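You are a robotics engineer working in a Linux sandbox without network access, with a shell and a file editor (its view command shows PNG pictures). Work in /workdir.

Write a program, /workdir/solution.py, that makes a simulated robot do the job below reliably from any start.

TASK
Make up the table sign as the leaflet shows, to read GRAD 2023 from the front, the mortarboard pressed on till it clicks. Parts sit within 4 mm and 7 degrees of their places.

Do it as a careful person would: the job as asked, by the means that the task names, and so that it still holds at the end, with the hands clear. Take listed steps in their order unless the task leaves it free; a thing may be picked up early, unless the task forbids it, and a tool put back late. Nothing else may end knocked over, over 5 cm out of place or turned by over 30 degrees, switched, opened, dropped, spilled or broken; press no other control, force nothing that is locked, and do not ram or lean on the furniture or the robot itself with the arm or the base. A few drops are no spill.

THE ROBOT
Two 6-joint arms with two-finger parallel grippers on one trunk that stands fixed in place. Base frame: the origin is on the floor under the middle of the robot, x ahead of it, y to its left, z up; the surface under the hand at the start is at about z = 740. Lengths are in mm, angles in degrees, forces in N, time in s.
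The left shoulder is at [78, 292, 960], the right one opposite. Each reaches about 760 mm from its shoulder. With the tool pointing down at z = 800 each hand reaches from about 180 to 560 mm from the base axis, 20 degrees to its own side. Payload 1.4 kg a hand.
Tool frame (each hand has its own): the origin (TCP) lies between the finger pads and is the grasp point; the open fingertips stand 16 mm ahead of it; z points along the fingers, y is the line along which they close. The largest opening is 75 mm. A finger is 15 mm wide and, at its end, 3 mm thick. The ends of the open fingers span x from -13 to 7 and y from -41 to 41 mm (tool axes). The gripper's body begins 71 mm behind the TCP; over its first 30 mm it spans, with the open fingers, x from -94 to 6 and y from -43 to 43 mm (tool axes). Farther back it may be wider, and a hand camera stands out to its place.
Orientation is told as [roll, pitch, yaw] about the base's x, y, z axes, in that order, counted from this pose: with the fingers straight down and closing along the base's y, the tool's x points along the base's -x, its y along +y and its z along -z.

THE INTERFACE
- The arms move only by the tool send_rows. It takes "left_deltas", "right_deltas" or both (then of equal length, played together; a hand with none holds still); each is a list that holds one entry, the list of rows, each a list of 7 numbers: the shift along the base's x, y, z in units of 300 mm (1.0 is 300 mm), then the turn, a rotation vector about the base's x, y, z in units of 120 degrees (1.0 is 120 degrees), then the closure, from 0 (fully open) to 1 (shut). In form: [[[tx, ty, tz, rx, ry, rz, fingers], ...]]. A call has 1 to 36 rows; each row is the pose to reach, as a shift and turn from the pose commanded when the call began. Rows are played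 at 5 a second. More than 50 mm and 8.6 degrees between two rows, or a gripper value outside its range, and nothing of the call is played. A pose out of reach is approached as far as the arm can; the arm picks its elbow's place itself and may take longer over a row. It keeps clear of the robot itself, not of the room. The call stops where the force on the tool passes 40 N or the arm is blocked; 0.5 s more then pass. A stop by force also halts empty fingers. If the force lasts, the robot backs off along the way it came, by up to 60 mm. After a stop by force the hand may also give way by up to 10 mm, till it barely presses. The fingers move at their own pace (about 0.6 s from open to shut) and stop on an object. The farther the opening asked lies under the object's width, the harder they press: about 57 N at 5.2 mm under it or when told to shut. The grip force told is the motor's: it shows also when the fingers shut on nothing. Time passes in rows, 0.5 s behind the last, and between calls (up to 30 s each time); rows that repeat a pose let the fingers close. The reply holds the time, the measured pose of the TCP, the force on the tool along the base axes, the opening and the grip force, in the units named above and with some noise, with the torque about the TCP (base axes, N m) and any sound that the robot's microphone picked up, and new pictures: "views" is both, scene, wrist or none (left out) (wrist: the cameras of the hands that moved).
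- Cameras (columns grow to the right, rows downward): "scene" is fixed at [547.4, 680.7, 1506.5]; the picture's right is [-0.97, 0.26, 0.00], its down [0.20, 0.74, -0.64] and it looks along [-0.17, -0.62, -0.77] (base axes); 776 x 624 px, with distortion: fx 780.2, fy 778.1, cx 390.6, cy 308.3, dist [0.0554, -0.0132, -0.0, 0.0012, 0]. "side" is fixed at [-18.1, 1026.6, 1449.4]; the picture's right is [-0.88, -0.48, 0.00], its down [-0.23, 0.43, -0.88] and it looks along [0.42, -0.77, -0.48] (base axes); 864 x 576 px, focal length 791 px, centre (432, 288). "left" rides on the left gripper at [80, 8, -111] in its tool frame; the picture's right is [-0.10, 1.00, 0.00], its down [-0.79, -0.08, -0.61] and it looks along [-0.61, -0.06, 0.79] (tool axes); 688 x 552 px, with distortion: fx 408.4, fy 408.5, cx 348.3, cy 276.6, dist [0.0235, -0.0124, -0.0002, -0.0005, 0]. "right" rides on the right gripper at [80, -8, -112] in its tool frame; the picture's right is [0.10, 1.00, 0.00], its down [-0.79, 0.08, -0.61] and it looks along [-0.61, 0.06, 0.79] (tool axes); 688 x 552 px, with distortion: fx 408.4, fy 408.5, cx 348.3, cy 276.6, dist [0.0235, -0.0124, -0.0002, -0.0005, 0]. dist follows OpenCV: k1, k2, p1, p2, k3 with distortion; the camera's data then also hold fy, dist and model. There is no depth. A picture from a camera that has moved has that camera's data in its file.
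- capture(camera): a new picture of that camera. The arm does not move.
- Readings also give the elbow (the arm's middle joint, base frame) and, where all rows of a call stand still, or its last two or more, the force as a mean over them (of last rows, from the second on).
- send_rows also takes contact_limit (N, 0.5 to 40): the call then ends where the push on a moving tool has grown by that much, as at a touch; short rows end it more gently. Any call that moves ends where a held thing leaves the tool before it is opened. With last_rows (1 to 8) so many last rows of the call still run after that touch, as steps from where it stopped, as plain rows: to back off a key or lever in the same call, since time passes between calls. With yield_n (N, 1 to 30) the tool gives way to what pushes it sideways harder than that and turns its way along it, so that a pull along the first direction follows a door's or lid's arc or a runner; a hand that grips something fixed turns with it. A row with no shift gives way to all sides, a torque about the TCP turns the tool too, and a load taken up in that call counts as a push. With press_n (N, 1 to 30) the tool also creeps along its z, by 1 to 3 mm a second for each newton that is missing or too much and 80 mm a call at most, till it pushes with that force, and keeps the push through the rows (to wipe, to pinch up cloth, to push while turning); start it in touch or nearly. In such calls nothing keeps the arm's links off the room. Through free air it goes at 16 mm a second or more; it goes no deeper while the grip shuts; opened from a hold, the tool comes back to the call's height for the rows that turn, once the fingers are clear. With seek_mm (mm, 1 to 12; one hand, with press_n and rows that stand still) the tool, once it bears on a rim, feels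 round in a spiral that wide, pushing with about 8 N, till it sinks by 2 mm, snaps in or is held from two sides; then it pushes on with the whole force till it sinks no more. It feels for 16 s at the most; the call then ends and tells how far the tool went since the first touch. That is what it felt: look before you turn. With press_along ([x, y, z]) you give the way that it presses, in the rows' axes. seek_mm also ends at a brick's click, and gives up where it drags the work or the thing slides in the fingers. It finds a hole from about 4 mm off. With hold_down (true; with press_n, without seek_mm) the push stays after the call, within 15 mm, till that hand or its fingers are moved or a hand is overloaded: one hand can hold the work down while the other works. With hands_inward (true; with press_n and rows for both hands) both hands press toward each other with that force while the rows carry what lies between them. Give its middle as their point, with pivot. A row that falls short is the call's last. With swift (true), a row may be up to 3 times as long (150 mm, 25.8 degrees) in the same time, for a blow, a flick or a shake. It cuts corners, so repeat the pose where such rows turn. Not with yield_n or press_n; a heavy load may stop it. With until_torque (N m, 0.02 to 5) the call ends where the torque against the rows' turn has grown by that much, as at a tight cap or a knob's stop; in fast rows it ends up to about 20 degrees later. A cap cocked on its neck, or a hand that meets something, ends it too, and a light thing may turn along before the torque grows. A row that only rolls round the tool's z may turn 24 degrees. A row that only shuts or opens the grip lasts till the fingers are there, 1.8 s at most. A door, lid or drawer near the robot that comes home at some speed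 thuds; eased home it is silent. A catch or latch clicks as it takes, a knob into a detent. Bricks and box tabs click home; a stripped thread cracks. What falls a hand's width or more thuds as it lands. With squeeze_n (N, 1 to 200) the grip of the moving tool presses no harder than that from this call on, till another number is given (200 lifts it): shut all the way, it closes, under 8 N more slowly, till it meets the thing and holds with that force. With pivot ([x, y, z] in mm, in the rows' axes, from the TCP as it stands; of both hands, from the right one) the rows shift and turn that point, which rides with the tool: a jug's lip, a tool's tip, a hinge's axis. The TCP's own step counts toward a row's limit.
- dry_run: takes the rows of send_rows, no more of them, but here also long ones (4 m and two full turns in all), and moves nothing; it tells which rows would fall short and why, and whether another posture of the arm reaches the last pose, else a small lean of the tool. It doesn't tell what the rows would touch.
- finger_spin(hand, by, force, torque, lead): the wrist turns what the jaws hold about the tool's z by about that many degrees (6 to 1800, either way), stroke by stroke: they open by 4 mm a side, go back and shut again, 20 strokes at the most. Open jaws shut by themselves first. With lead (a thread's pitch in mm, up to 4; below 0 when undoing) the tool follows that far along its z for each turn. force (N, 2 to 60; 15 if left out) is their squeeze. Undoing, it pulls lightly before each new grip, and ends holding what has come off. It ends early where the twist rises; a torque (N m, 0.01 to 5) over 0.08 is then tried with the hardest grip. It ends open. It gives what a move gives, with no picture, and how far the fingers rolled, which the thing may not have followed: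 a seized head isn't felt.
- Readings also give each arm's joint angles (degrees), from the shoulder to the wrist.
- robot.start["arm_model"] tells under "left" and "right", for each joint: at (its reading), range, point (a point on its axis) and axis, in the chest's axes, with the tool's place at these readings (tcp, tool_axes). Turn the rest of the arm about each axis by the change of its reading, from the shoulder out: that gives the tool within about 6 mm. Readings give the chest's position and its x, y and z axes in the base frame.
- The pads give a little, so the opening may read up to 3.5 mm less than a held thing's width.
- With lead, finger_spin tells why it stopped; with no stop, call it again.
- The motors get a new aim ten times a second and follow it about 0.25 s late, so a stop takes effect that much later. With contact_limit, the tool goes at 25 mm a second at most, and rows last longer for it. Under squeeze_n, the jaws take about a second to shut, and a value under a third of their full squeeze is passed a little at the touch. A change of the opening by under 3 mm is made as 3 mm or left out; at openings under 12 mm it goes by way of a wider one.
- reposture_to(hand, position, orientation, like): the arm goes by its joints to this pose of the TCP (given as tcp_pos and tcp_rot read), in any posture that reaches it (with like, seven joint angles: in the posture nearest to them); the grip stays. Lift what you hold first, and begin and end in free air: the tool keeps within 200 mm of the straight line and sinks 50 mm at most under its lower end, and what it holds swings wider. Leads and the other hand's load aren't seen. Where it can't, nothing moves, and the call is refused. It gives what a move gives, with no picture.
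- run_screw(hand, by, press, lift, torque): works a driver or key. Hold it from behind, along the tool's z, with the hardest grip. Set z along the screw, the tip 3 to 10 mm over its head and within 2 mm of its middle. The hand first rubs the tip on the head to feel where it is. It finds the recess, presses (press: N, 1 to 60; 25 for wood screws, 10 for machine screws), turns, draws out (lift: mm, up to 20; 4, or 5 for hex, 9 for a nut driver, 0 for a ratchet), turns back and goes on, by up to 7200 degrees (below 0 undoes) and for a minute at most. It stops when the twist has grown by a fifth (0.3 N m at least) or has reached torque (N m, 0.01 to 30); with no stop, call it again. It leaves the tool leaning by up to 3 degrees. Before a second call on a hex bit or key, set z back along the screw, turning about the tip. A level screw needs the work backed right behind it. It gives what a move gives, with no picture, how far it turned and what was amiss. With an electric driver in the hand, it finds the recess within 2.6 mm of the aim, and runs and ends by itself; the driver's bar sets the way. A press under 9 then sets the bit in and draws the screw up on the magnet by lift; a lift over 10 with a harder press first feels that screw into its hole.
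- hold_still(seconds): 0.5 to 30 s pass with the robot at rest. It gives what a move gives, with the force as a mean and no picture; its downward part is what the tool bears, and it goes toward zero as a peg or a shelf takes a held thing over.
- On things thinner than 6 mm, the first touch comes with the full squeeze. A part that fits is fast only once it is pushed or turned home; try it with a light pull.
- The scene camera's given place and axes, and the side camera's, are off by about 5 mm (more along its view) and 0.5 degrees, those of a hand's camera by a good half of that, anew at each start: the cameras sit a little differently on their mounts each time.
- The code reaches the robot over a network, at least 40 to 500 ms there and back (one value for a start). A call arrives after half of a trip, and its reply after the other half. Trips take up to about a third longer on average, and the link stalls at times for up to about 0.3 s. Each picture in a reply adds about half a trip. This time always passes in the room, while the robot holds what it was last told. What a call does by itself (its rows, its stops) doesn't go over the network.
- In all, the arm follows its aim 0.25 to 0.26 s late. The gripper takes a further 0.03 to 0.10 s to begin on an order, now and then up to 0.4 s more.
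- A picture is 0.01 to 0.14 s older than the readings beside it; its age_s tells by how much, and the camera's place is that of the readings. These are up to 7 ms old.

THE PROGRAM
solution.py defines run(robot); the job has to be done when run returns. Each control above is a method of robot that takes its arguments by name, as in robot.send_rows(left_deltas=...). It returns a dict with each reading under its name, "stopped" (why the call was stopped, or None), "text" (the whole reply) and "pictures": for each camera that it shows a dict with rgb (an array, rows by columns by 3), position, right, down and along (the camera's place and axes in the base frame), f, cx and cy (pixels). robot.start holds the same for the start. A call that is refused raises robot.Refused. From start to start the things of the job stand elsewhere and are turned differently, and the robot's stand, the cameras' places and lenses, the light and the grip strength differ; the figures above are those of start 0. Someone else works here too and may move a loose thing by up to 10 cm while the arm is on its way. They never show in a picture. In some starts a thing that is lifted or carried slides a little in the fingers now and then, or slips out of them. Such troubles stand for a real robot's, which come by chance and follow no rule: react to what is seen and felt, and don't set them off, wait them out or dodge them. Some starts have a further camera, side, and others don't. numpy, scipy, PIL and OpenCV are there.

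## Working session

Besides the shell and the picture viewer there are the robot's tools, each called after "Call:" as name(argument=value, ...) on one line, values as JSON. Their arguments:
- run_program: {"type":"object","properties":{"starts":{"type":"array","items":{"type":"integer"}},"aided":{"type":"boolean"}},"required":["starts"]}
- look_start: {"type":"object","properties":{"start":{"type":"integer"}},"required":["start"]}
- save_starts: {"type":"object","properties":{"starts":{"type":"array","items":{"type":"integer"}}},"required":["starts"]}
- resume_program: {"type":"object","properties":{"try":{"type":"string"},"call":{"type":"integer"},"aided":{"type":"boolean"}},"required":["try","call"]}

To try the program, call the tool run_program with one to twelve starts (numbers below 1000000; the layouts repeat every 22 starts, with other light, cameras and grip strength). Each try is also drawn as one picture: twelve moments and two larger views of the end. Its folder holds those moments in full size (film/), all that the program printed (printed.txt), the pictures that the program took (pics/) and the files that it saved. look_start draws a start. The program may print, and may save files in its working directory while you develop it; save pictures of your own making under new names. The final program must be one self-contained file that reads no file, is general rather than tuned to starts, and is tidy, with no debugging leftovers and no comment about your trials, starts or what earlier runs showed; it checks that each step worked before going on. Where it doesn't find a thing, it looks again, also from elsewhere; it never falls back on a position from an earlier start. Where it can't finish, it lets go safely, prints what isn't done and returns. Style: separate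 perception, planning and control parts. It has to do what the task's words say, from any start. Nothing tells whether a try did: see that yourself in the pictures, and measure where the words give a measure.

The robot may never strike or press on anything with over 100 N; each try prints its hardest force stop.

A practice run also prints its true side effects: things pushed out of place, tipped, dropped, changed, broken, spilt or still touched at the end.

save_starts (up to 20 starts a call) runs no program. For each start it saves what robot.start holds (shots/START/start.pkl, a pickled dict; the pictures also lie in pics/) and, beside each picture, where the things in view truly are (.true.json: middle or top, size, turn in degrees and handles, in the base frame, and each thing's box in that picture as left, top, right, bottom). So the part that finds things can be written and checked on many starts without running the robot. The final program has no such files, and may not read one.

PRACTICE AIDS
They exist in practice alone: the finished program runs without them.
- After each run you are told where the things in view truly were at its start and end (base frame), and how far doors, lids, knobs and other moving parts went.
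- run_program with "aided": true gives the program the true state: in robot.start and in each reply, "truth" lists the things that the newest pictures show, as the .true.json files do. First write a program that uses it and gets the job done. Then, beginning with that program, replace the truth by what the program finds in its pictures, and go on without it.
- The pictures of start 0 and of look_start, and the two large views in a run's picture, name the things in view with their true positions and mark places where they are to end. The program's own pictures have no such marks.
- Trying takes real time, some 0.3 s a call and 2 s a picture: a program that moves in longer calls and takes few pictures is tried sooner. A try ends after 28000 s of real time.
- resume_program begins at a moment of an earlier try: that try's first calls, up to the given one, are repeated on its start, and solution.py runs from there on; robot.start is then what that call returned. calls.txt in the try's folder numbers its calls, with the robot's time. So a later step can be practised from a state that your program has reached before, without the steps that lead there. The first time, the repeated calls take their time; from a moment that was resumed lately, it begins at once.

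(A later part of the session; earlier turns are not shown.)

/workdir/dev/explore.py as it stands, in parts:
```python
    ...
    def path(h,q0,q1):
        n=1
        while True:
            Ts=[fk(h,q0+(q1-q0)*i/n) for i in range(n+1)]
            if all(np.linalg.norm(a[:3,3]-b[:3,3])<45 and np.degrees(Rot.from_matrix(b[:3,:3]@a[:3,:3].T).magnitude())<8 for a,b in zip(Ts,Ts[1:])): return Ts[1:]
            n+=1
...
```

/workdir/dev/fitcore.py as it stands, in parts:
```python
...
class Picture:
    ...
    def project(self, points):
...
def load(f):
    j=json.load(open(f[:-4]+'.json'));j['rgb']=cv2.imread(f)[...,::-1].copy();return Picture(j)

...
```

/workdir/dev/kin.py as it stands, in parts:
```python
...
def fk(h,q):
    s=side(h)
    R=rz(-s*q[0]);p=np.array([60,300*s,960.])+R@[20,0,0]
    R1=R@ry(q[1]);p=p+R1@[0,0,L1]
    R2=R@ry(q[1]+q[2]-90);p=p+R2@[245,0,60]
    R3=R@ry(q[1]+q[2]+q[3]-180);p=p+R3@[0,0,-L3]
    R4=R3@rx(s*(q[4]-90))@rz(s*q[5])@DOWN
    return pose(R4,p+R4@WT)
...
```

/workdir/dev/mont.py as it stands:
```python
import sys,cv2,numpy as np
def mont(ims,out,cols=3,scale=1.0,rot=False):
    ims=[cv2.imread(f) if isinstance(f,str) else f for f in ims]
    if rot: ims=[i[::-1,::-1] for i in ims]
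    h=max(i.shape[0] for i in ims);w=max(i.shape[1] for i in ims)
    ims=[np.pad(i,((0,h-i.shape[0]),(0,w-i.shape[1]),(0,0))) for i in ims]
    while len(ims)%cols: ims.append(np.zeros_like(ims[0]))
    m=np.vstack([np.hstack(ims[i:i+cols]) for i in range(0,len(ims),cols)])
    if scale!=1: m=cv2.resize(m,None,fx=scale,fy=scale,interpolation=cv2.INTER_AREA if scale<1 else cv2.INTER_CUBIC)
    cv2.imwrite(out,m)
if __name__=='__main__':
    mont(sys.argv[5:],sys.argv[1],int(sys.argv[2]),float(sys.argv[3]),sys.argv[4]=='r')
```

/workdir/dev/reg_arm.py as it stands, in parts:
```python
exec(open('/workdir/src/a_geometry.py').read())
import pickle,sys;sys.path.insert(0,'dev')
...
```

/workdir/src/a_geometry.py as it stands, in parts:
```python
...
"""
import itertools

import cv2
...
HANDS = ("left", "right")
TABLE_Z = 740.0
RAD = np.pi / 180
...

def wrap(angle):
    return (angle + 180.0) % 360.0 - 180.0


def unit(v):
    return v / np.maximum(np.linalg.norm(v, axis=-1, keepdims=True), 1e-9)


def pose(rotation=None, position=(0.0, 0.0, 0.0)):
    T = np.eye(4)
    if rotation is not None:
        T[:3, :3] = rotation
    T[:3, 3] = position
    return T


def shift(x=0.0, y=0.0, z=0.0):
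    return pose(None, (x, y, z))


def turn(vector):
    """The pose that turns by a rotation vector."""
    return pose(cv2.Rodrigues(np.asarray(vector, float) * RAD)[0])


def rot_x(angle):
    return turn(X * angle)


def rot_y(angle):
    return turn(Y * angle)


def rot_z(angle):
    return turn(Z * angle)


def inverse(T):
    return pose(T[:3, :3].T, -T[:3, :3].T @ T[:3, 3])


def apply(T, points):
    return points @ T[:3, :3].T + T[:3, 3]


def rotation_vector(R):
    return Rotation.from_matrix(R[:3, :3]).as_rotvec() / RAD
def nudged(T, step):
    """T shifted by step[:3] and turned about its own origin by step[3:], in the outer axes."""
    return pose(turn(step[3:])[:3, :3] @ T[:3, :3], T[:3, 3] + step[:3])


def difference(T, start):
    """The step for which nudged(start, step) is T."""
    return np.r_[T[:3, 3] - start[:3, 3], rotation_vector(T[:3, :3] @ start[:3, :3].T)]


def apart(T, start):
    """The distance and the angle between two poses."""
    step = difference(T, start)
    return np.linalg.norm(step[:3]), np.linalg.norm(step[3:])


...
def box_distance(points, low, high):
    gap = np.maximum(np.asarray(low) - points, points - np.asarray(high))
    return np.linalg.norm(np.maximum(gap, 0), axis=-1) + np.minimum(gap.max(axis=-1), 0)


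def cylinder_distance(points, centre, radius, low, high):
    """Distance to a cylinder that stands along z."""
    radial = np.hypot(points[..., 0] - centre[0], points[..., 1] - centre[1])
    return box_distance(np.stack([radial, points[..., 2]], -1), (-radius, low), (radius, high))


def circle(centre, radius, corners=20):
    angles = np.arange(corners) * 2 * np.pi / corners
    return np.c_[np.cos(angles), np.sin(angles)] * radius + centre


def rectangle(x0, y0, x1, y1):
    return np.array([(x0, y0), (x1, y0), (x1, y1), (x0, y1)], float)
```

View /workdir/dev/m.png

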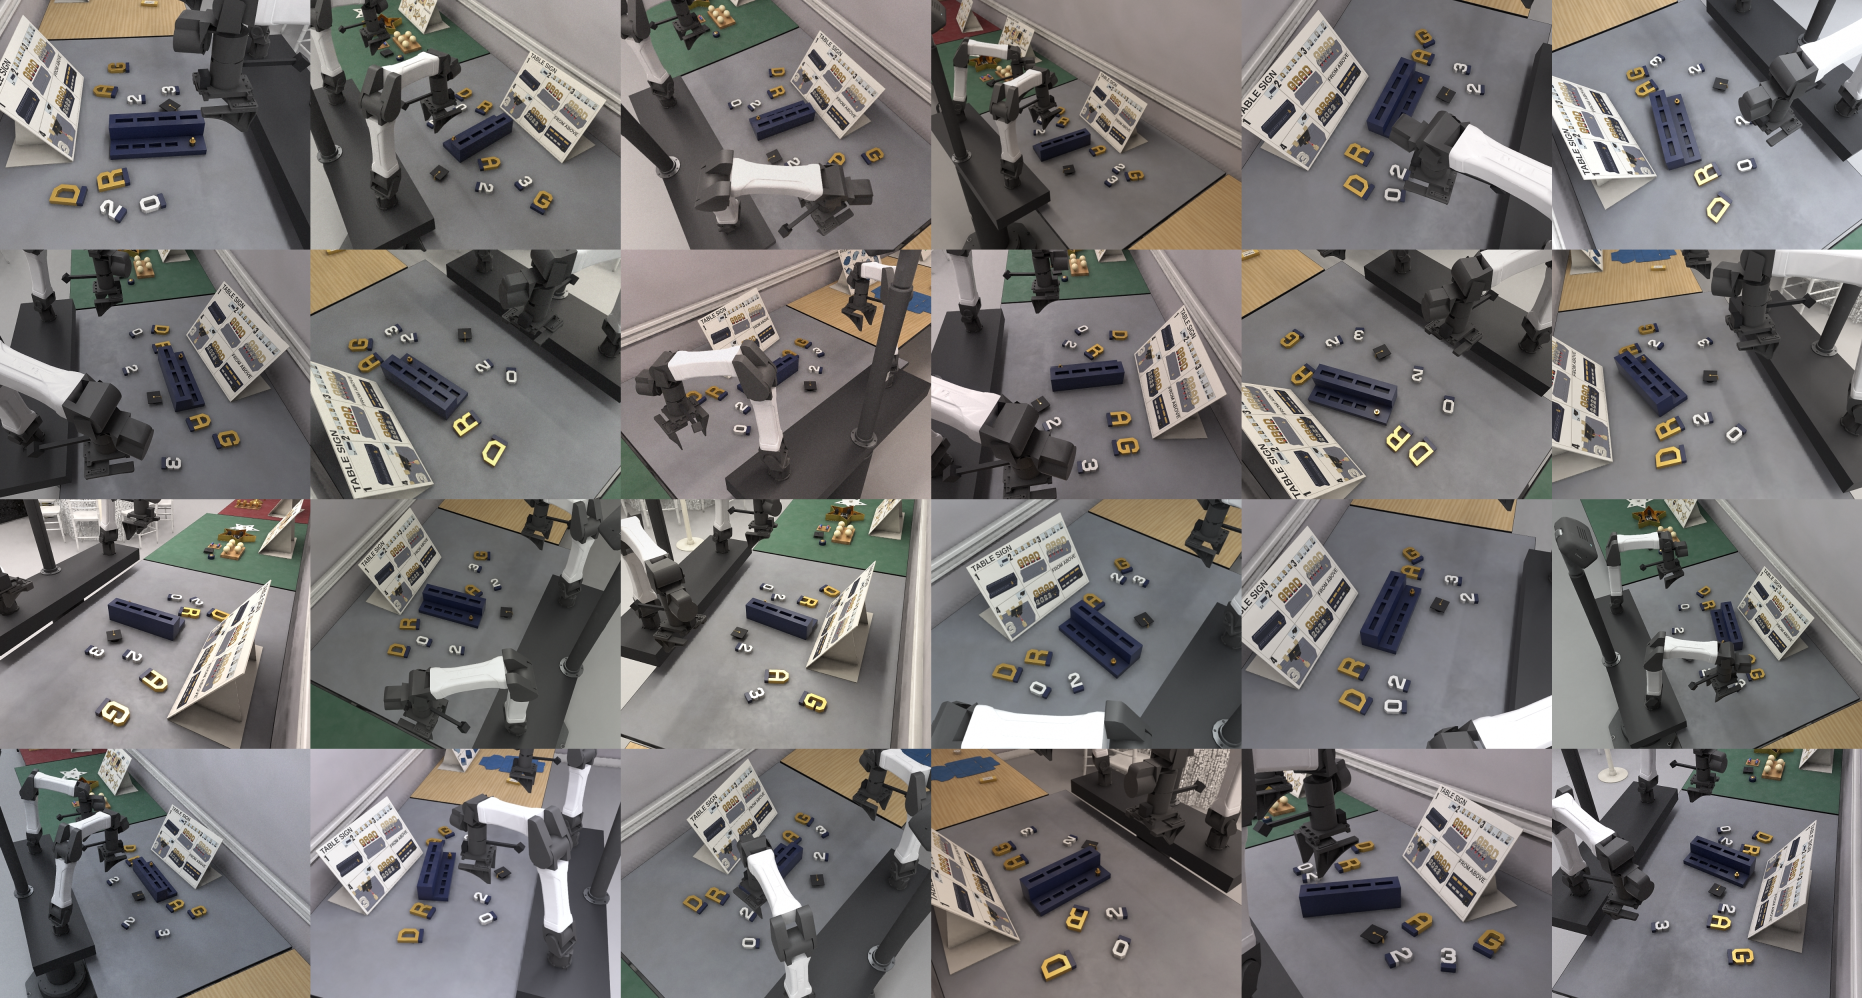

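```bash
cd /workdir; python3 dev/mont.py dev/m.png 2 1.2 n shots/27/pics/000_scene.png shots/29/pics/000_scene.png
```

```text
(no output)
```

View /workdir/dev/m.png

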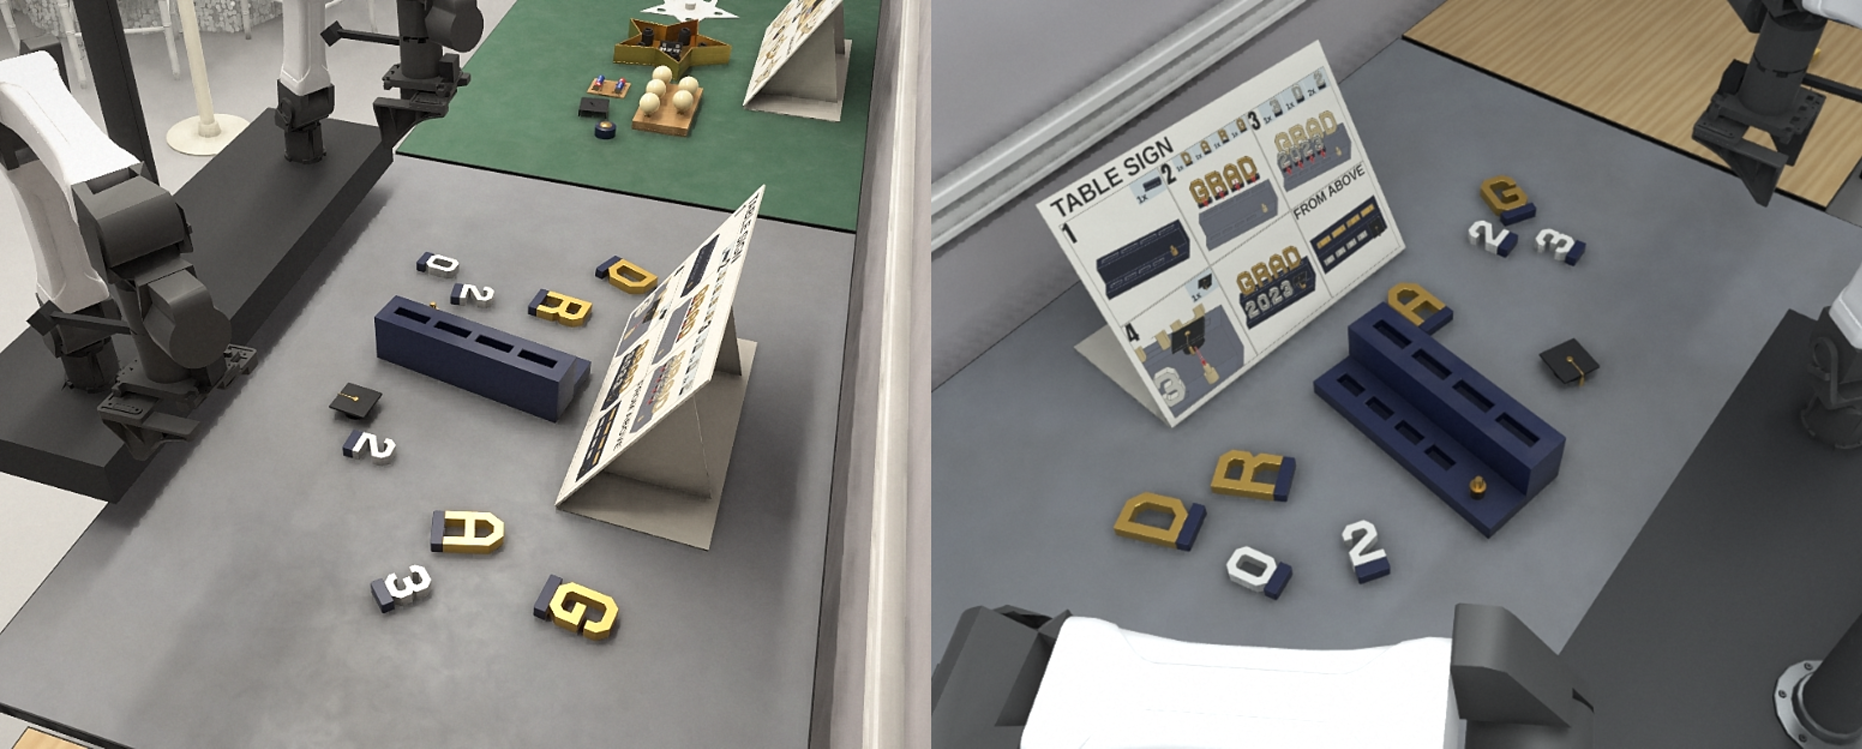

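```bash
cd /workdir; cat > dev/t7.py <<'E'
exec(open('/workdir/dev/fitcore.py').read())
from scipy.optimize import least_squares
np.set_printoptions(precision=1,suppress=True,linewidth=200)
A=load('shots/27/pics/000_scene.png');B=load('shots/29/pics/000_scene.png')
def px(pic,p): return pic.project(apply(inverse(pic.told),np.array(p,float)))
def onplane(pic,uv,z=740): return least_squares(lambda p:px(pic,[*p,z])-uv,[500,0]).x
a=lambda x,y:np.array([x/1.2,y/1.2]);b=lambda x,y:np.array([(x-931)/1.2,y/1.2])
for n,uv in dict(front=a(557,507),back=a(709,549),back2=a(757,341),edge=a(2,632),edge2=a(105,503),edge3=a(397,153),wall=a(812,700),wall2=a(855,233),near=a(2,708)).items(): print(n,onplane(A,uv))
for n,uv in dict(l=b(1172,427),r=b(1406,247),back=b(1075,346),edge=b(1404,38),e2=b(1800,203),e3=b(1860,207)).items(): print(n,onplane(B,uv))
def card(v):
    T=shift(v[0],v[1],740)@rot_z(v[2]);w,l,t=v[3:]
    return lambda u,s:apply(T,np.array([s*l*np.sin(t*RAD),u*w/2,s*l*np.cos(t*RAD)]))
obs=[((1,0),b(1172,427)),((-1,0),b(1406,247)),((1,1),b(1036,205)),((-1,1),b(1316,40))]
r=least_squares(lambda v:np.concatenate([px(B,card(v)(*k))-uv for k,uv in obs]),[700,0,0,400,280,30]);print(r.x,r.fun)
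for uv in (b(1063,224),b(1118,323),b(1163,171),b(1248,113),b(1245,365),b(1290,217),b(1170,418)):
    print(least_squares(lambda k:px(B,card(r.x)(*k))-uv,[0,0.5]).x*(r.x[3]/2,r.x[4]))
for uv in (a(120,499),a(391,150)): print('slab',least_squares(lambda p:px(A,[130,*p])-uv,[0,900]).x)
E
python3 dev/t7.py
```

```text
front [ 643.1 -218.5]
back [ 833.4 -223.1]
back2 [840.9 199.4]
edge [ 105.7 -594.4]
edge2 [ 101.5 -396. ]
edge3 [110.  561.6]
wall [ 964.4 -388.9]
wall2 [963.  551.7]
near [ 167.1 -671. ]
l [700.8  71.5]
r [ 659.  -346.4]
back [890.9  52.1]
edge [ 967.1 -762. ]
e2 [ 255.1 -754.4]
e3 [ 183.5 -795.3]
[ 679.9 -137.6   -5.6  419.   300.2   30.4] [ 0.4 -0.2 -0.3  0.  -0.4  0.   0.4  0.1]
[194.7 268.9]
[200.2 143.8]
[ 61.4 261.9]
[-73.8 267.9]
[88.9  6.5]
[-63.1 131.3]
[206.5  11.1]
slab [-398.2  760.1]
slab [488.6 787.5]
```

```bash
cd /workdir; python3 - <<'E'
s=open('src/a_geometry.py').read()
s=s.replace('''def inverse(T):
    return pose(T[:3, :3].T, -T[:3, :3].T @ T[:3, 3])


def apply(T, points):
    return points @ T[:3, :3].T + T[:3, 3]
''','''def inverse(T):
    return np.linalg.inv(T)


def apply(T, points):
    """Points moved by a pose, or by each of a stack of poses."""
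    offset = T[:3, 3] if T.ndim == 2 else T[:, None, :3, 3]
    return points @ np.swapaxes(T[..., :3, :3], -1, -2) + offset
''')
s=s.replace('''def rot_x(angle):
    return turn(X * angle)


def rot_y(angle):
    return turn(Y * angle)


def rot_z(angle):
    return turn(Z * angle)
''','''def axis_turn(axis, angle):
    """The pose that turns about a base axis; an array of angles gives a stack of poses."""
    angle = np.asarray(angle, float) * RAD
    T = np.tile(np.eye(4), angle.shape + (1, 1))
    i, j = (axis + 1) % 3, (axis + 2) % 3
    T[..., i, i] = T[..., j, j] = np.cos(angle)
    T[..., j, i] = np.sin(angle)
    T[..., i, j] = -T[..., j, i]
    return T


def rot_x(angle):
    return axis_turn(0, angle)


def rot_y(angle):
    return axis_turn(1, angle)


def rot_z(angle):
    return axis_turn(2, angle)
''')
s=s.replace('''def circle(''','''def rod_distance(points, start, end, radius):
    axis = np.subtract(end, start)
    share = np.clip((points - start) @ axis / max(axis @ axis, 1e-9), 0, 1)
    return np.linalg.norm(points - start - share[..., None] * axis, axis=-1) - radius


def lattice(low, high, step):
    """Points that fill a box from corner to corner, at most a step apart."""
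    axes = [np.linspace(a, b, int(np.ceil((b - a) / step)) + 1) for a, b in zip(low, high)]
    return np.stack(np.meshgrid(*axes, indexing="ij"), -1).reshape(-1, len(axes))


def shell(low, high, step):
    """The points of a lattice that lie on the faces of its box."""
    points = lattice(low, high, step)
    return points[box_distance(points, low, high) > -1e-6]


def circle(''')
s=s.replace('import itertools\n','import functools\nimport itertools\n')
s=s.replace('''def wrap(angle)''','''def side_of(hand):
    return 1.0 if hand == "left" else -1.0


def wrap(angle)''')
open('src/a_geometry.py','w').write(s)
E
cat > src/b_shapes.py <<'E'


# ======================================================================================
# Models: the parts of the kit
# ======================================================================================

GOLD, WHITE, NAVY, BLACK = range(4)
CREASE, FOLD, SMOOTH = range(3)

FOOT = 15.0
HALF_THICKNESS = 8.0
LOWER_TIER, UPPER_TIER = 24.0, 78.0
PEG = (104.0, -36.0)
POST_TOP, PIN_TOP = 40.0, 53.5
BOARD, BOARD_LOW, BOARD_TOP, BUTTON_TOP, CROWN = 27.0, 17.0, 20.0, 22.0, 16.0

# Outlines over the foot, seen from the front, with the matter on their left.
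OUTLINES = {
    "G": [[(-14.5, 15), (14.5, 15), (26, 26.8), (26, 53.4), (-2.8, 53.4), (-2.8, 41.3),
           (14, 41.3), (14, 31.6), (9.5, 27), (-9.5, 27), (-14, 31.6), (-14, 70.4), (-9.3, 75),
           (9.3, 75), (14, 70.4), (14, 60.5), (26, 60.5), (26, 75.1), (14.5, 87), (-14.5, 87),
           (-26, 75.1), (-26, 26.8)]],
    "R": [[(-26, 15), (-14, 15), (-14, 43.8), (5.7, 43.8), (14, 36.2), (14, 15), (26, 15),
           (26, 41.6), (18.9, 48.1), (26, 54.6), (26, 75.2), (14.6, 87), (-26, 87)],
          [(-14, 55.8), (-14, 75), (9.5, 75), (14, 70.1), (14, 59.6), (9.9, 55.8)]],
    "A": [[(-26, 15), (-14, 15), (-14, 40.2), (14, 40.2), (14, 15), (26, 15), (26, 70.1),
           (10.7, 87), (-10.7, 87), (-26, 70.1)],
          [(-14, 52.2), (-14, 65.6), (-5.4, 75), (5.4, 75), (14, 65.6), (14, 52.2)]],
    "D": [[(-26, 15), (10.5, 15), (26, 30.5), (26, 71.5), (10.5, 87), (-26, 87)],
          [(-14, 27), (-14, 75), (5.6, 75), (14, 66.6), (14, 35.4), (5.6, 27)]],
    "2": [[(-18, 15), (18, 15), (18, 24), (-9, 24), (-9, 27.6), (18, 43.2), (18, 56.6), (10, 65),
           (-10, 65), (-18, 56.6), (-18, 47.8), (-9, 47.8), (-9, 53.1), (-6.1, 56), (6.1, 56),
           (9, 53.1), (9, 48.4), (-18, 32.8)]],
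    "0": [[(-10, 15), (10, 15), (18, 23.5), (18, 56.5), (10, 65), (-10, 65), (-18, 56.5),
           (-18, 23.5)],
          [(-9, 27), (-9, 53), (-6.1, 56), (6.1, 56), (9, 53), (9, 27), (6.1, 24), (-6.1, 24)]],
    "3": [[(-10, 15), (10, 15), (18, 23.5), (18, 37), (15, 40), (18, 43), (18, 56.5), (10, 65),
           (-10, 65), (-18, 56.5), (-18, 49.5), (-9, 49.5), (-9, 53.1), (-6.1, 56), (6.1, 56),
           (9, 53.1), (9, 47.1), (6, 44.5), (-6, 44.5), (-6, 35.5), (6, 35.5), (9, 33), (9, 27),
           (6.1, 24), (-6.1, 24), (-9, 27), (-9, 30.5), (-18, 30.5), (-18, 23.5)]],
}

# The leaflet's steps in their order: the kind of part, and its seat in the plinth's frame.
# That frame lies under the plinth's middle; x runs along the rows and y to the back.
SEATS = ([(kind, shift(-99 + 66 * i, 30, UPPER_TIER - FOOT)) for i, kind in enumerate("GRAD")]
         + [(kind, shift(-109 + 50 * i, -30, LOWER_TIER - FOOT)) for i, kind in enumerate("2023")]
         + [("cap", shift(*PEG, POST_TOP))])


class Shape:
    """A rigid body: its edges, its distance function, its paint and the ways it can rest.

    An edge is a row of two ends, the normals of its two faces, its kind and its rounding.
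    """

    def __init__(self, low, high, distance, edges=(), paint=None, rests=(np.eye(4),)):
        self.low, self.high = np.array(low, float), np.array(high, float)
        self.centre = (self.low + self.high) / 2
        self.radius = np.linalg.norm(self.high - self.centre)
        self.distance, self.edges, self.paint, self.rests = distance, np.array(edges), paint, rests

    @functools.cached_property
    def grain(self):
        return max(2.0, self.radius / 35)

    @functools.cached_property
    def surface(self):
        """Points all over the body, with their normals."""
        points = lattice(self.low - 0.3, self.high + 0.3, 0.7 * self.grain)
        gap = self.distance(points)
        near = abs(gap) < 0.4 * self.grain
        points, gap = points[near], gap[near]
        normals = unit(np.stack([self.distance(points + 0.3 * axis)
                                 - self.distance(points - 0.3 * axis) for axis in (X, Y, Z)], 1))
        return points - gap[:, None] * normals, normals

    @functools.cached_property
    def hull(self):
        return shell(self.low, self.high, self.radius / 4)

    def resting(self, turned, x=0.0, y=0.0):
        """The pose, turned as given, in which the body lies on the table with its middle at x, y."""
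        T = pose(turned[:3, :3])
        middle = apply(T, self.centre)
        return shift(x - middle[0], y - middle[1], TABLE_Z - apply(T, self.hull)[:, 2].min()) @ T


def prism_edges(outline, low, high, rounding=0.0, smooth=False, ends=(-1, 1)):
    """The edges of an outline that is drawn out along z."""
    edges = []
    sides = np.roll(outline, -1, 0) - outline
    normals = np.c_[unit(sides[:, ::-1] * (1, -1)), np.zeros(len(sides))]
    for i, (corner, side) in enumerate(zip(outline, sides)):
        for end in ends:
            z = low if end < 0 else high
            edges.append(np.r_[corner, z, corner + side, z, end * Z, normals[i], CREASE, rounding])
        convex = np.cross(normals[i - 1], normals[i])[2] > 0
        kind = SMOOTH if smooth else CREASE if convex else FOLD
        edges.append(np.r_[corner, low, corner, high, normals[i - 1], normals[i], kind,
                           rounding * (kind == CREASE)])
    return edges


def turned_edges(T, edges):
    edges = np.array(edges)
    vectors = edges[:, :12].reshape(-1, 3) @ T[:3, :3].T
    return list(np.c_[vectors.reshape(-1, 12), edges[:, 12:]])


def character_shape(kind, rounding=1.0):
    """A letter or numeral that stands on its foot at the origin and faces -y."""
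    outlines = [np.array(outline, float) for outline in OUTLINES[kind]]
    half, height = outlines[0].max(0)
    foot = np.array([(1.5 - half, 0), (half - 1.5, 0), (half, 1.5), (half, FOOT), (-half, FOOT),
                     (-half, 1.5)])
    edges = [edge for outline in outlines + [foot]
             for edge in prism_edges(outline, -HALF_THICKNESS, HALF_THICKNESS, rounding)]

    margin, scale = np.array([60.0, 40.0]), 4
    face = np.zeros((170 * scale, 120 * scale), np.uint8)
    for polygons in (outlines, [foot]):
        cv2.fillPoly(face, [np.round((p + margin) * scale).astype(np.int32) for p in polygons], 1)
    field = (ndimage.distance_transform_edt(1 - face) - ndimage.distance_transform_edt(face)
             + face) / scale

    def distance(points):
        cells = (points[..., [2, 0]] + margin[::-1]) * scale
        across = ndimage.map_coordinates(field, np.moveaxis(cells, -1, 0), order=1, mode="nearest")
        through = abs(points[..., 1]) - HALF_THICKNESS
        return (np.hypot(np.maximum(across, 0), np.maximum(through, 0))
                + np.minimum(np.maximum(across, through), 0))

    colour = GOLD if kind.isalpha() else WHITE
    rests = (rot_x(-90), rot_x(90), np.eye(4), rot_y(90), rot_y(-90), rot_y(180))
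    return Shape((-half, -HALF_THICKNESS, 0), (half, HALF_THICKNESS, height), distance,
                 turned_edges(rot_x(90), edges),
                 lambda points: np.where(points[:, 2] < FOOT + 0.1, NAVY, colour), rests)


def cap_shape():
    """The mortarboard, standing on its crown with the tassel toward -y."""
    edges = (prism_edges(rectangle(-BOARD, -BOARD, BOARD, BOARD), BOARD_LOW, BOARD_TOP, 0.5)
             + prism_edges(circle((0, 0), CROWN), 0, BOARD_LOW, smooth=True, ends=(-1,))
             + prism_edges(circle((0, 0), 4.4, 10), BOARD_TOP, BUTTON_TOP, smooth=True, ends=(1,)))
    cord = [((0, -4, 20.8), (0, -28, 20.8), 0.9), ((0, -28.5, 13), (0, -28.5, 5), 2.2)]

    def trim(points):
        return np.minimum.reduce([cylinder_distance(points, (0, 0), 4.4, BOARD_TOP, BUTTON_TOP)]
                                 + [rod_distance(points, *rod) for rod in cord])

    def distance(points):
        board = box_distance(points, (-BOARD, -BOARD, BOARD_LOW), (BOARD, BOARD, BOARD_TOP))
        return np.minimum.reduce([board, cylinder_distance(points, (0, 0), CROWN, 0, BOARD_TOP),
                                  trim(points)])

    return Shape((-BOARD, -BOARD - 4, 0), (BOARD, BOARD + 4, BUTTON_TOP), distance, edges,
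                 lambda points: np.where(trim(points) < 0.3, GOLD, BLACK), (np.eye(4), rot_x(180)))


def plinth_shape(rounding=1.0):
    """The stepped plinth with its eight slots and its peg."""
    profile = np.array([(-60, 2), (60, 2), (60, UPPER_TIER), (0, UPPER_TIER), (0, LOWER_TIER),
                        (-60, LOWER_TIER)], float)
    edges = turned_edges(pose(np.c_[Y, Z, X]), prism_edges(profile, -145, 145, rounding))
    edges += prism_edges(circle(PEG, 9), LOWER_TIER, POST_TOP, smooth=True)
    edges += prism_edges(circle(PEG, 5, 12), POST_TOP, PIN_TOP - 2, smooth=True, ends=())
    slots = []
    for kind, seat in SEATS[:8]:
        size = np.array([max(OUTLINES[kind][0])[0] + 0.3, HALF_THICKNESS + 0.3])
        middle, floor = seat[:2, 3], seat[2, 3]
        slots.append((np.r_[middle - size, floor], np.r_[middle + size, floor + FOOT + 5]))
        for inward, a, b in zip((Y, -X, -Y, X), range(4), (1, 2, 3, 0)):
            slope = unit(inward + Z)
            for grow, z, faces, kind in ((1, FOOT, (Z, slope), CREASE), (0, 0, (Z, inward), FOLD),
                                         (0, FOOT - 1, (slope, inward), CREASE)):
                corners = rectangle(*(middle - size - grow), *(middle + size + grow))
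                edges.append(np.r_[corners[a], floor + z, corners[b], floor + z, *faces, kind, 0])
    lows, highs = np.array(slots).transpose(1, 0, 2)

    def peg(points):
        return np.minimum(cylinder_distance(points, PEG, 9, LOWER_TIER, POST_TOP),
                          cylinder_distance(points, PEG, 4.8, LOWER_TIER, PIN_TOP))

    def distance(points):
        gap = np.minimum(box_distance(points, (-145, -60, 2), (145, 60, LOWER_TIER)),
                         box_distance(points, (-145, 0, 2), (145, 60, UPPER_TIER)))
        near = gap < 9
        gap[near] = np.maximum(gap[near], -box_distance(points[near, None], lows, highs).min(-1))
        return np.minimum(gap, peg(points))

    return Shape((-145, -60, 0), (145, 60, UPPER_TIER), distance, edges,
                 lambda points: np.where(peg(points) < 0.5, GOLD, NAVY))


def leaflet_shape():
    """The leaflet's stand: its lower edge lies along y, and it leans back toward +x."""
    def distance(points):
        board = box_distance(apply(rot_y(-30), points), (0, -210, 0), (2, 210, 297))
        return np.minimum(board, box_distance(points, (0, -210, 0), (190, 210, 2)))

    return Shape((0, -210, 0), (190, 210, 260), distance)


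@functools.lru_cache(None)
def shape_of(kind):
    makers = {"plinth": plinth_shape, "cap": cap_shape, "leaflet": leaflet_shape}
    return makers[kind]() if kind in makers else character_shape(kind)
E
cat > src/c_robot.py <<'E'


# ======================================================================================
# Models: the arms and their grippers
# ======================================================================================

DOWN = pose(np.diag([-1.0, 1.0, -1.0]))
FULL_OPENING = 75.0
JOINT_RANGE = np.array([(-148, 173), (-88, 118), (2, 175), (-88, 88), (2, 178), (-118, 118)], float)
UPPER_ARM, FOREARM, WRIST_LINK = 264.0, (245.0, 0.0, 60.0), 74.0
WRIST_TO_TOOL = np.array([44.0, 0.0, 166.3])

# A finger from its root to its tip: z, its thickness there, and the x of its back edge.
FINGER = np.array([(-66, 25, -94), (-53, 25, -94), (-40, 19.5, -60), (-28, 14.3, -42),
                   (-12, 7.4, -30), (3.5, 4.7, -19), (16, 2.5, -7)], float)
FINGER_FRONT = 7.0
PALM = ((-94, -43, -101), (6, 43, -66))
# The gripper's motor, the camera's stalk and the camera: two ends and a radius each.
GRIPPER_RODS = [((-44, 0, -110), (-44, 0, -166), 32), ((-20, 0, -125), (85, 0, -122), 10),
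                ((87, -8, -120), (87, 8, -120), 17)]
LINK_RADII = (45, 40, 46)


def link_frames(hand, q):
    """The poses of shoulder, elbow, forearm's end, wrist and tool at these joint angles."""
    s = side_of(hand)
    q = np.moveaxis(np.asarray(q, float), -1, 0)
    shoulder = shift(60, 300 * s, 960) @ rot_z(-s * q[0]) @ shift(20) @ rot_y(q[1])
    elbow = shoulder @ shift(z=UPPER_ARM) @ rot_y(q[2] - 90)
    end = elbow @ shift(*FOREARM) @ rot_y(q[3] - 90)
    wrist = end @ shift(z=-WRIST_LINK) @ rot_x(s * (q[4] - 90)) @ rot_z(s * q[5]) @ DOWN
    return np.stack([shoulder, elbow, end, wrist, wrist @ shift(*WRIST_TO_TOOL)])


def tool_pose(hand, q):
    return link_frames(hand, q)[-1]


def joint_angles(hand, T):
    """The joint angles, elbow up, for a tool pose or a stack of them; NaN where out of reach."""
    s = side_of(hand)
    wrist = T[..., :3, 3] - T[..., :3, :3] @ WRIST_TO_TOOL - (60, 300 * s, 960)
    swing = np.arctan2(wrist[..., 1], wrist[..., 0]) / RAD
    M = rot_z(-swing) @ T @ DOWN
    pitch = np.arctan2(M[..., 0, 2], M[..., 2, 2])
    out = np.hypot(wrist[..., 0], wrist[..., 1]) - 20 + WRIST_LINK * np.sin(pitch)
    up = wrist[..., 2] + WRIST_LINK * np.cos(pitch)
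    fore = np.linalg.norm(FOREARM)
    cosine = (out ** 2 + up ** 2 - UPPER_ARM ** 2 - fore ** 2) / (2 * UPPER_ARM * fore)
    bend = np.arccos(np.where(abs(cosine) <= 1, cosine, np.nan))
    lean = np.arctan2(out, up) - np.arctan2(fore * np.sin(bend), UPPER_ARM + fore * cosine)
    elbow = bend + np.arctan2(FOREARM[2], FOREARM[0])
    return np.stack([-s * swing, lean / RAD, elbow / RAD, wrap((pitch - lean - elbow) / RAD + 180),
                     90 - s * np.arcsin(np.clip(M[..., 1, 2], -1, 1)) / RAD,
                     s * np.arctan2(M[..., 1, 0], M[..., 1, 1]) / RAD], -1)


def joint_room(q):
    """How many degrees the joints are from their limits and from a straight elbow."""
    room = np.minimum(q - JOINT_RANGE[:, 0], JOINT_RANGE[:, 1] - q)
    room[..., 2] = np.minimum(room[..., 2], (q[..., 2] - 20) / 2)
    room[..., 4] -= 15
    return np.nan_to_num(room.min(-1), nan=-90.0)


def tool_jacobian(hand, q):
    """The tool's step for one degree of each joint."""
    poses = tool_pose(hand, q + np.vstack([np.zeros(6), 0.01 * np.eye(6)]))
    return np.stack([difference(T, poses[0]) for T in poses[1:]], 1) / 0.01


def gravity_levers(hand, q):
    """How far the gripper's weight rises with each joint, in units of 200 mm a radian."""
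    moved = np.asarray(q)[..., None, :] + np.vstack([np.zeros(6), np.eye(6)])
    height = (tool_pose(hand, moved) @ (-40, 0, -110, 1))[..., 2]
    return (height[..., 1:] - height[..., :1]) / RAD / 200


def gripper_shape(opening):
    def distance(points):
        x, y, z = np.moveaxis(points, -1, 0)
        out = abs(y) - opening / 2
        thickness, back = (np.interp(z, FINGER[:, 0], FINGER[:, i]) for i in (1, 2))
        gaps = np.stack([np.maximum(-out, 0.92 * (out - thickness)),
                         np.maximum(x - FINGER_FRONT, 0.7 * (back - x)),
                         np.maximum(z - FINGER[-1, 0], FINGER[0, 0] - z)], -1)
        fingers = np.linalg.norm(np.maximum(gaps, 0), axis=-1) + np.minimum(gaps.max(-1), 0)
        return np.minimum.reduce([fingers, box_distance(points, *PALM)]
                                 + [rod_distance(points, *rod) for rod in GRIPPER_RODS])

    return Shape((-94, -63, -200), (105, 63, 16), distance)


@functools.lru_cache(None)
def gripper_balls(opening):
    """Balls that cover a gripper, as rows of centre and radius; the fingers' come first."""
    balls = []
    for z in (16, 10, 3.5, -4, -12, -20, -28, -40, -53, -66):
        thickness, back = (np.interp(z, FINGER[:, 0], FINGER[:, i]) for i in (1, 2))
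        for x in lattice([back], [FINGER_FRONT], 12 if z > -30 else 25)[:, 0]:
            balls += [(x, sign * (opening / 2 + out), z, 0)
                      for sign in (-1, 1) for out in (0, thickness)]
    balls += [(*point, 3) for point in shell(*PALM, 35)]
    for start, end, radius in GRIPPER_RODS:
        count = int(np.linalg.norm(np.subtract(end, start)) / radius) + 2
        balls += [(*point, radius) for point in np.linspace(start, end, count)]
    return np.array(balls, float)


def finger_outline(hand, opening):
    """The straight pieces of the fingers' outline as their own camera sees it."""
    half, front = opening / 2, 6.6
    lines = []
    for sign, root in ((-1, [(25.1, -53.4), (25.1, -61.5)]), (1, [(21.6, -46)])):
        outer = [(front, sign * (half + out), z) for out, z in [(2.5, 16), (7.4, -11.7)] + root]
        inner = [(x, sign * (half + 0.7), z) for x, z in ((-6.5, 17.3), (-19, 3.5), (-38.6, -28))]
        lines += list(zip(outer, outer[1:])) + list(zip(inner, inner[1:]))
    lines.append(((front - 2, -half - 25.1, -61.5), (front - 25, -half - 25.1, -61.5)))
    lines.append(((front, half - 30, -63.4), (front, half - 12, -63.4)))
    return np.array(lines) * (1, side_of(hand), 1)


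def gripper_screens(hand, opening):
    """Sets of points whose convex hulls hide what the gripper hides from its own camera."""
    half = opening / 2
    screens = [shell((-94, -46, -85), (8, 46, -67), 20),
               shell((-30, half - 38, -72), (7, half + 26, -63), 20)]
    for sign in (-1, 1):
        for pair in zip(FINGER, FINGER[1:]):
            screens.append([(x, sign * (half + out), z) for z, thickness, back in pair
                            for x in (FINGER_FRONT, back) for out in (0, thickness)])
    return [np.array(screen) * (1, side_of(hand), 1) for screen in screens]


class Arm:
    """An arm's last readings, and what is known of the way they differ from the truth."""

    def __init__(self, hand):
        self.hand = hand
        self.offsets = np.zeros(6)
        self.flex = np.array([0, -0.1, 0, -0.5, -0.7, 0])
        self.base = shift(450, 0, TABLE_Z)
        self.wander = np.zeros(6)
        self.play = np.zeros(6)
        self.mount = self.q = self.read = self.opening = self.force = None

    def take(self, reply):
        turned = Rotation.from_euler("xyz", reply[self.hand + "_tcp_rot"], degrees=True)
        self.read = pose(turned.as_matrix(), reply[self.hand + "_tcp_pos"]) @ DOWN
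        told = np.delete(reply[self.hand + "_joint angles"], 2)
        exact = joint_angles(self.hand, self.read)
        self.q = exact if np.all(abs(exact - told) < 1) else told
        self.opening = reply[self.hand + "_width"]
        self.force = np.array(reply[self.hand + "_force"])

    @property
    def stand(self):
        return self.base @ shift(-450, 0, -TABLE_Z)

    def slack(self, q):
        return self.offsets + self.flex * gravity_levers(self.hand, q)

    def frames(self, q):
        """The true link frames at these joint readings."""
        return self.stand @ link_frames(self.hand, q + self.slack(q))

    def angles(self, T):
        """The joint readings at which the tool truly has this pose, or these poses."""
        q = joint_angles(self.hand, inverse(self.stand) @ T)
        return q - self.slack(q - self.offsets)

    @property
    def tool(self):
        """The true pose of the tool now."""
        true = self.stand @ tool_pose(self.hand, self.q + self.slack(self.q) + self.play)
        return nudged(true @ inverse(tool_pose(self.hand, self.q)) @ self.read, self.wander)

    def bodies(self, q=None):
        """The gripper and the links as shapes with their poses, now or at other readings."""
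        frames = self.frames(self.q if q is None else q)
        joints = frames[:4, :3, 3]

        def distance(points):
            return np.minimum.reduce([rod_distance(points, a, b, radius) for a, b, radius
                                      in zip(joints, joints[1:], LINK_RADII)])

        return [(gripper_shape(self.opening), self.tool if q is None else frames[-1]),
                (Shape(joints.min(0) - 46, joints.max(0) + 46, distance), np.eye(4))]
E
cat > dev/lib.py <<'E'
import glob as _g,os as _o
_o.environ.setdefault('OPENBLAS_NUM_THREADS','1')
for _f in sorted(_g.glob('/workdir/src/*.py')): exec(compile(open(_f).read(),_f,'exec'))
import sys,pickle,json,time
sys.path.insert(0,'/workdir/dev')
from mont import mont
np.set_printoptions(precision=2,suppress=True,linewidth=220)
E
python3 - <<'E'
exec(open('/workdir/dev/lib.py').read())
import kin
q=np.array([[20,10,100,30,80,-20.],[-10,30,70,-20,110,60]])
for h in HANDS:
    print(abs(tool_pose(h,q)[1]-kin.fk(h,q[1])).max(),joint_angles(h,tool_pose(h,q)),joint_room(q))
t=time.time()
for k in ('G','2','cap','plinth'): s=shape_of(k);print(k,len(s.edges),len(s.surface[0]),len(s.hull),time.time()-t)
print(len(gripper_balls(60)))
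E
```

```text
5.684341886080802e-14 [[ 20.  10. 100.  30.  80. -20.]
 [-10.  30.  70. -20. 110.  60.]] [40. 25.]
5.684341886080802e-14 [[ 20.  10. 100.  30.  80. -20.]
 [-10.  30.  70. -20. 110.  60.]] [40. 25.]
G 84 7552 120 0.026383399963378906
2 72 4575 102 0.04637765884399414
cap 72 4650 146 0.06614160537719727
plinth 186 14078 94 0.24589848518371582
233
```

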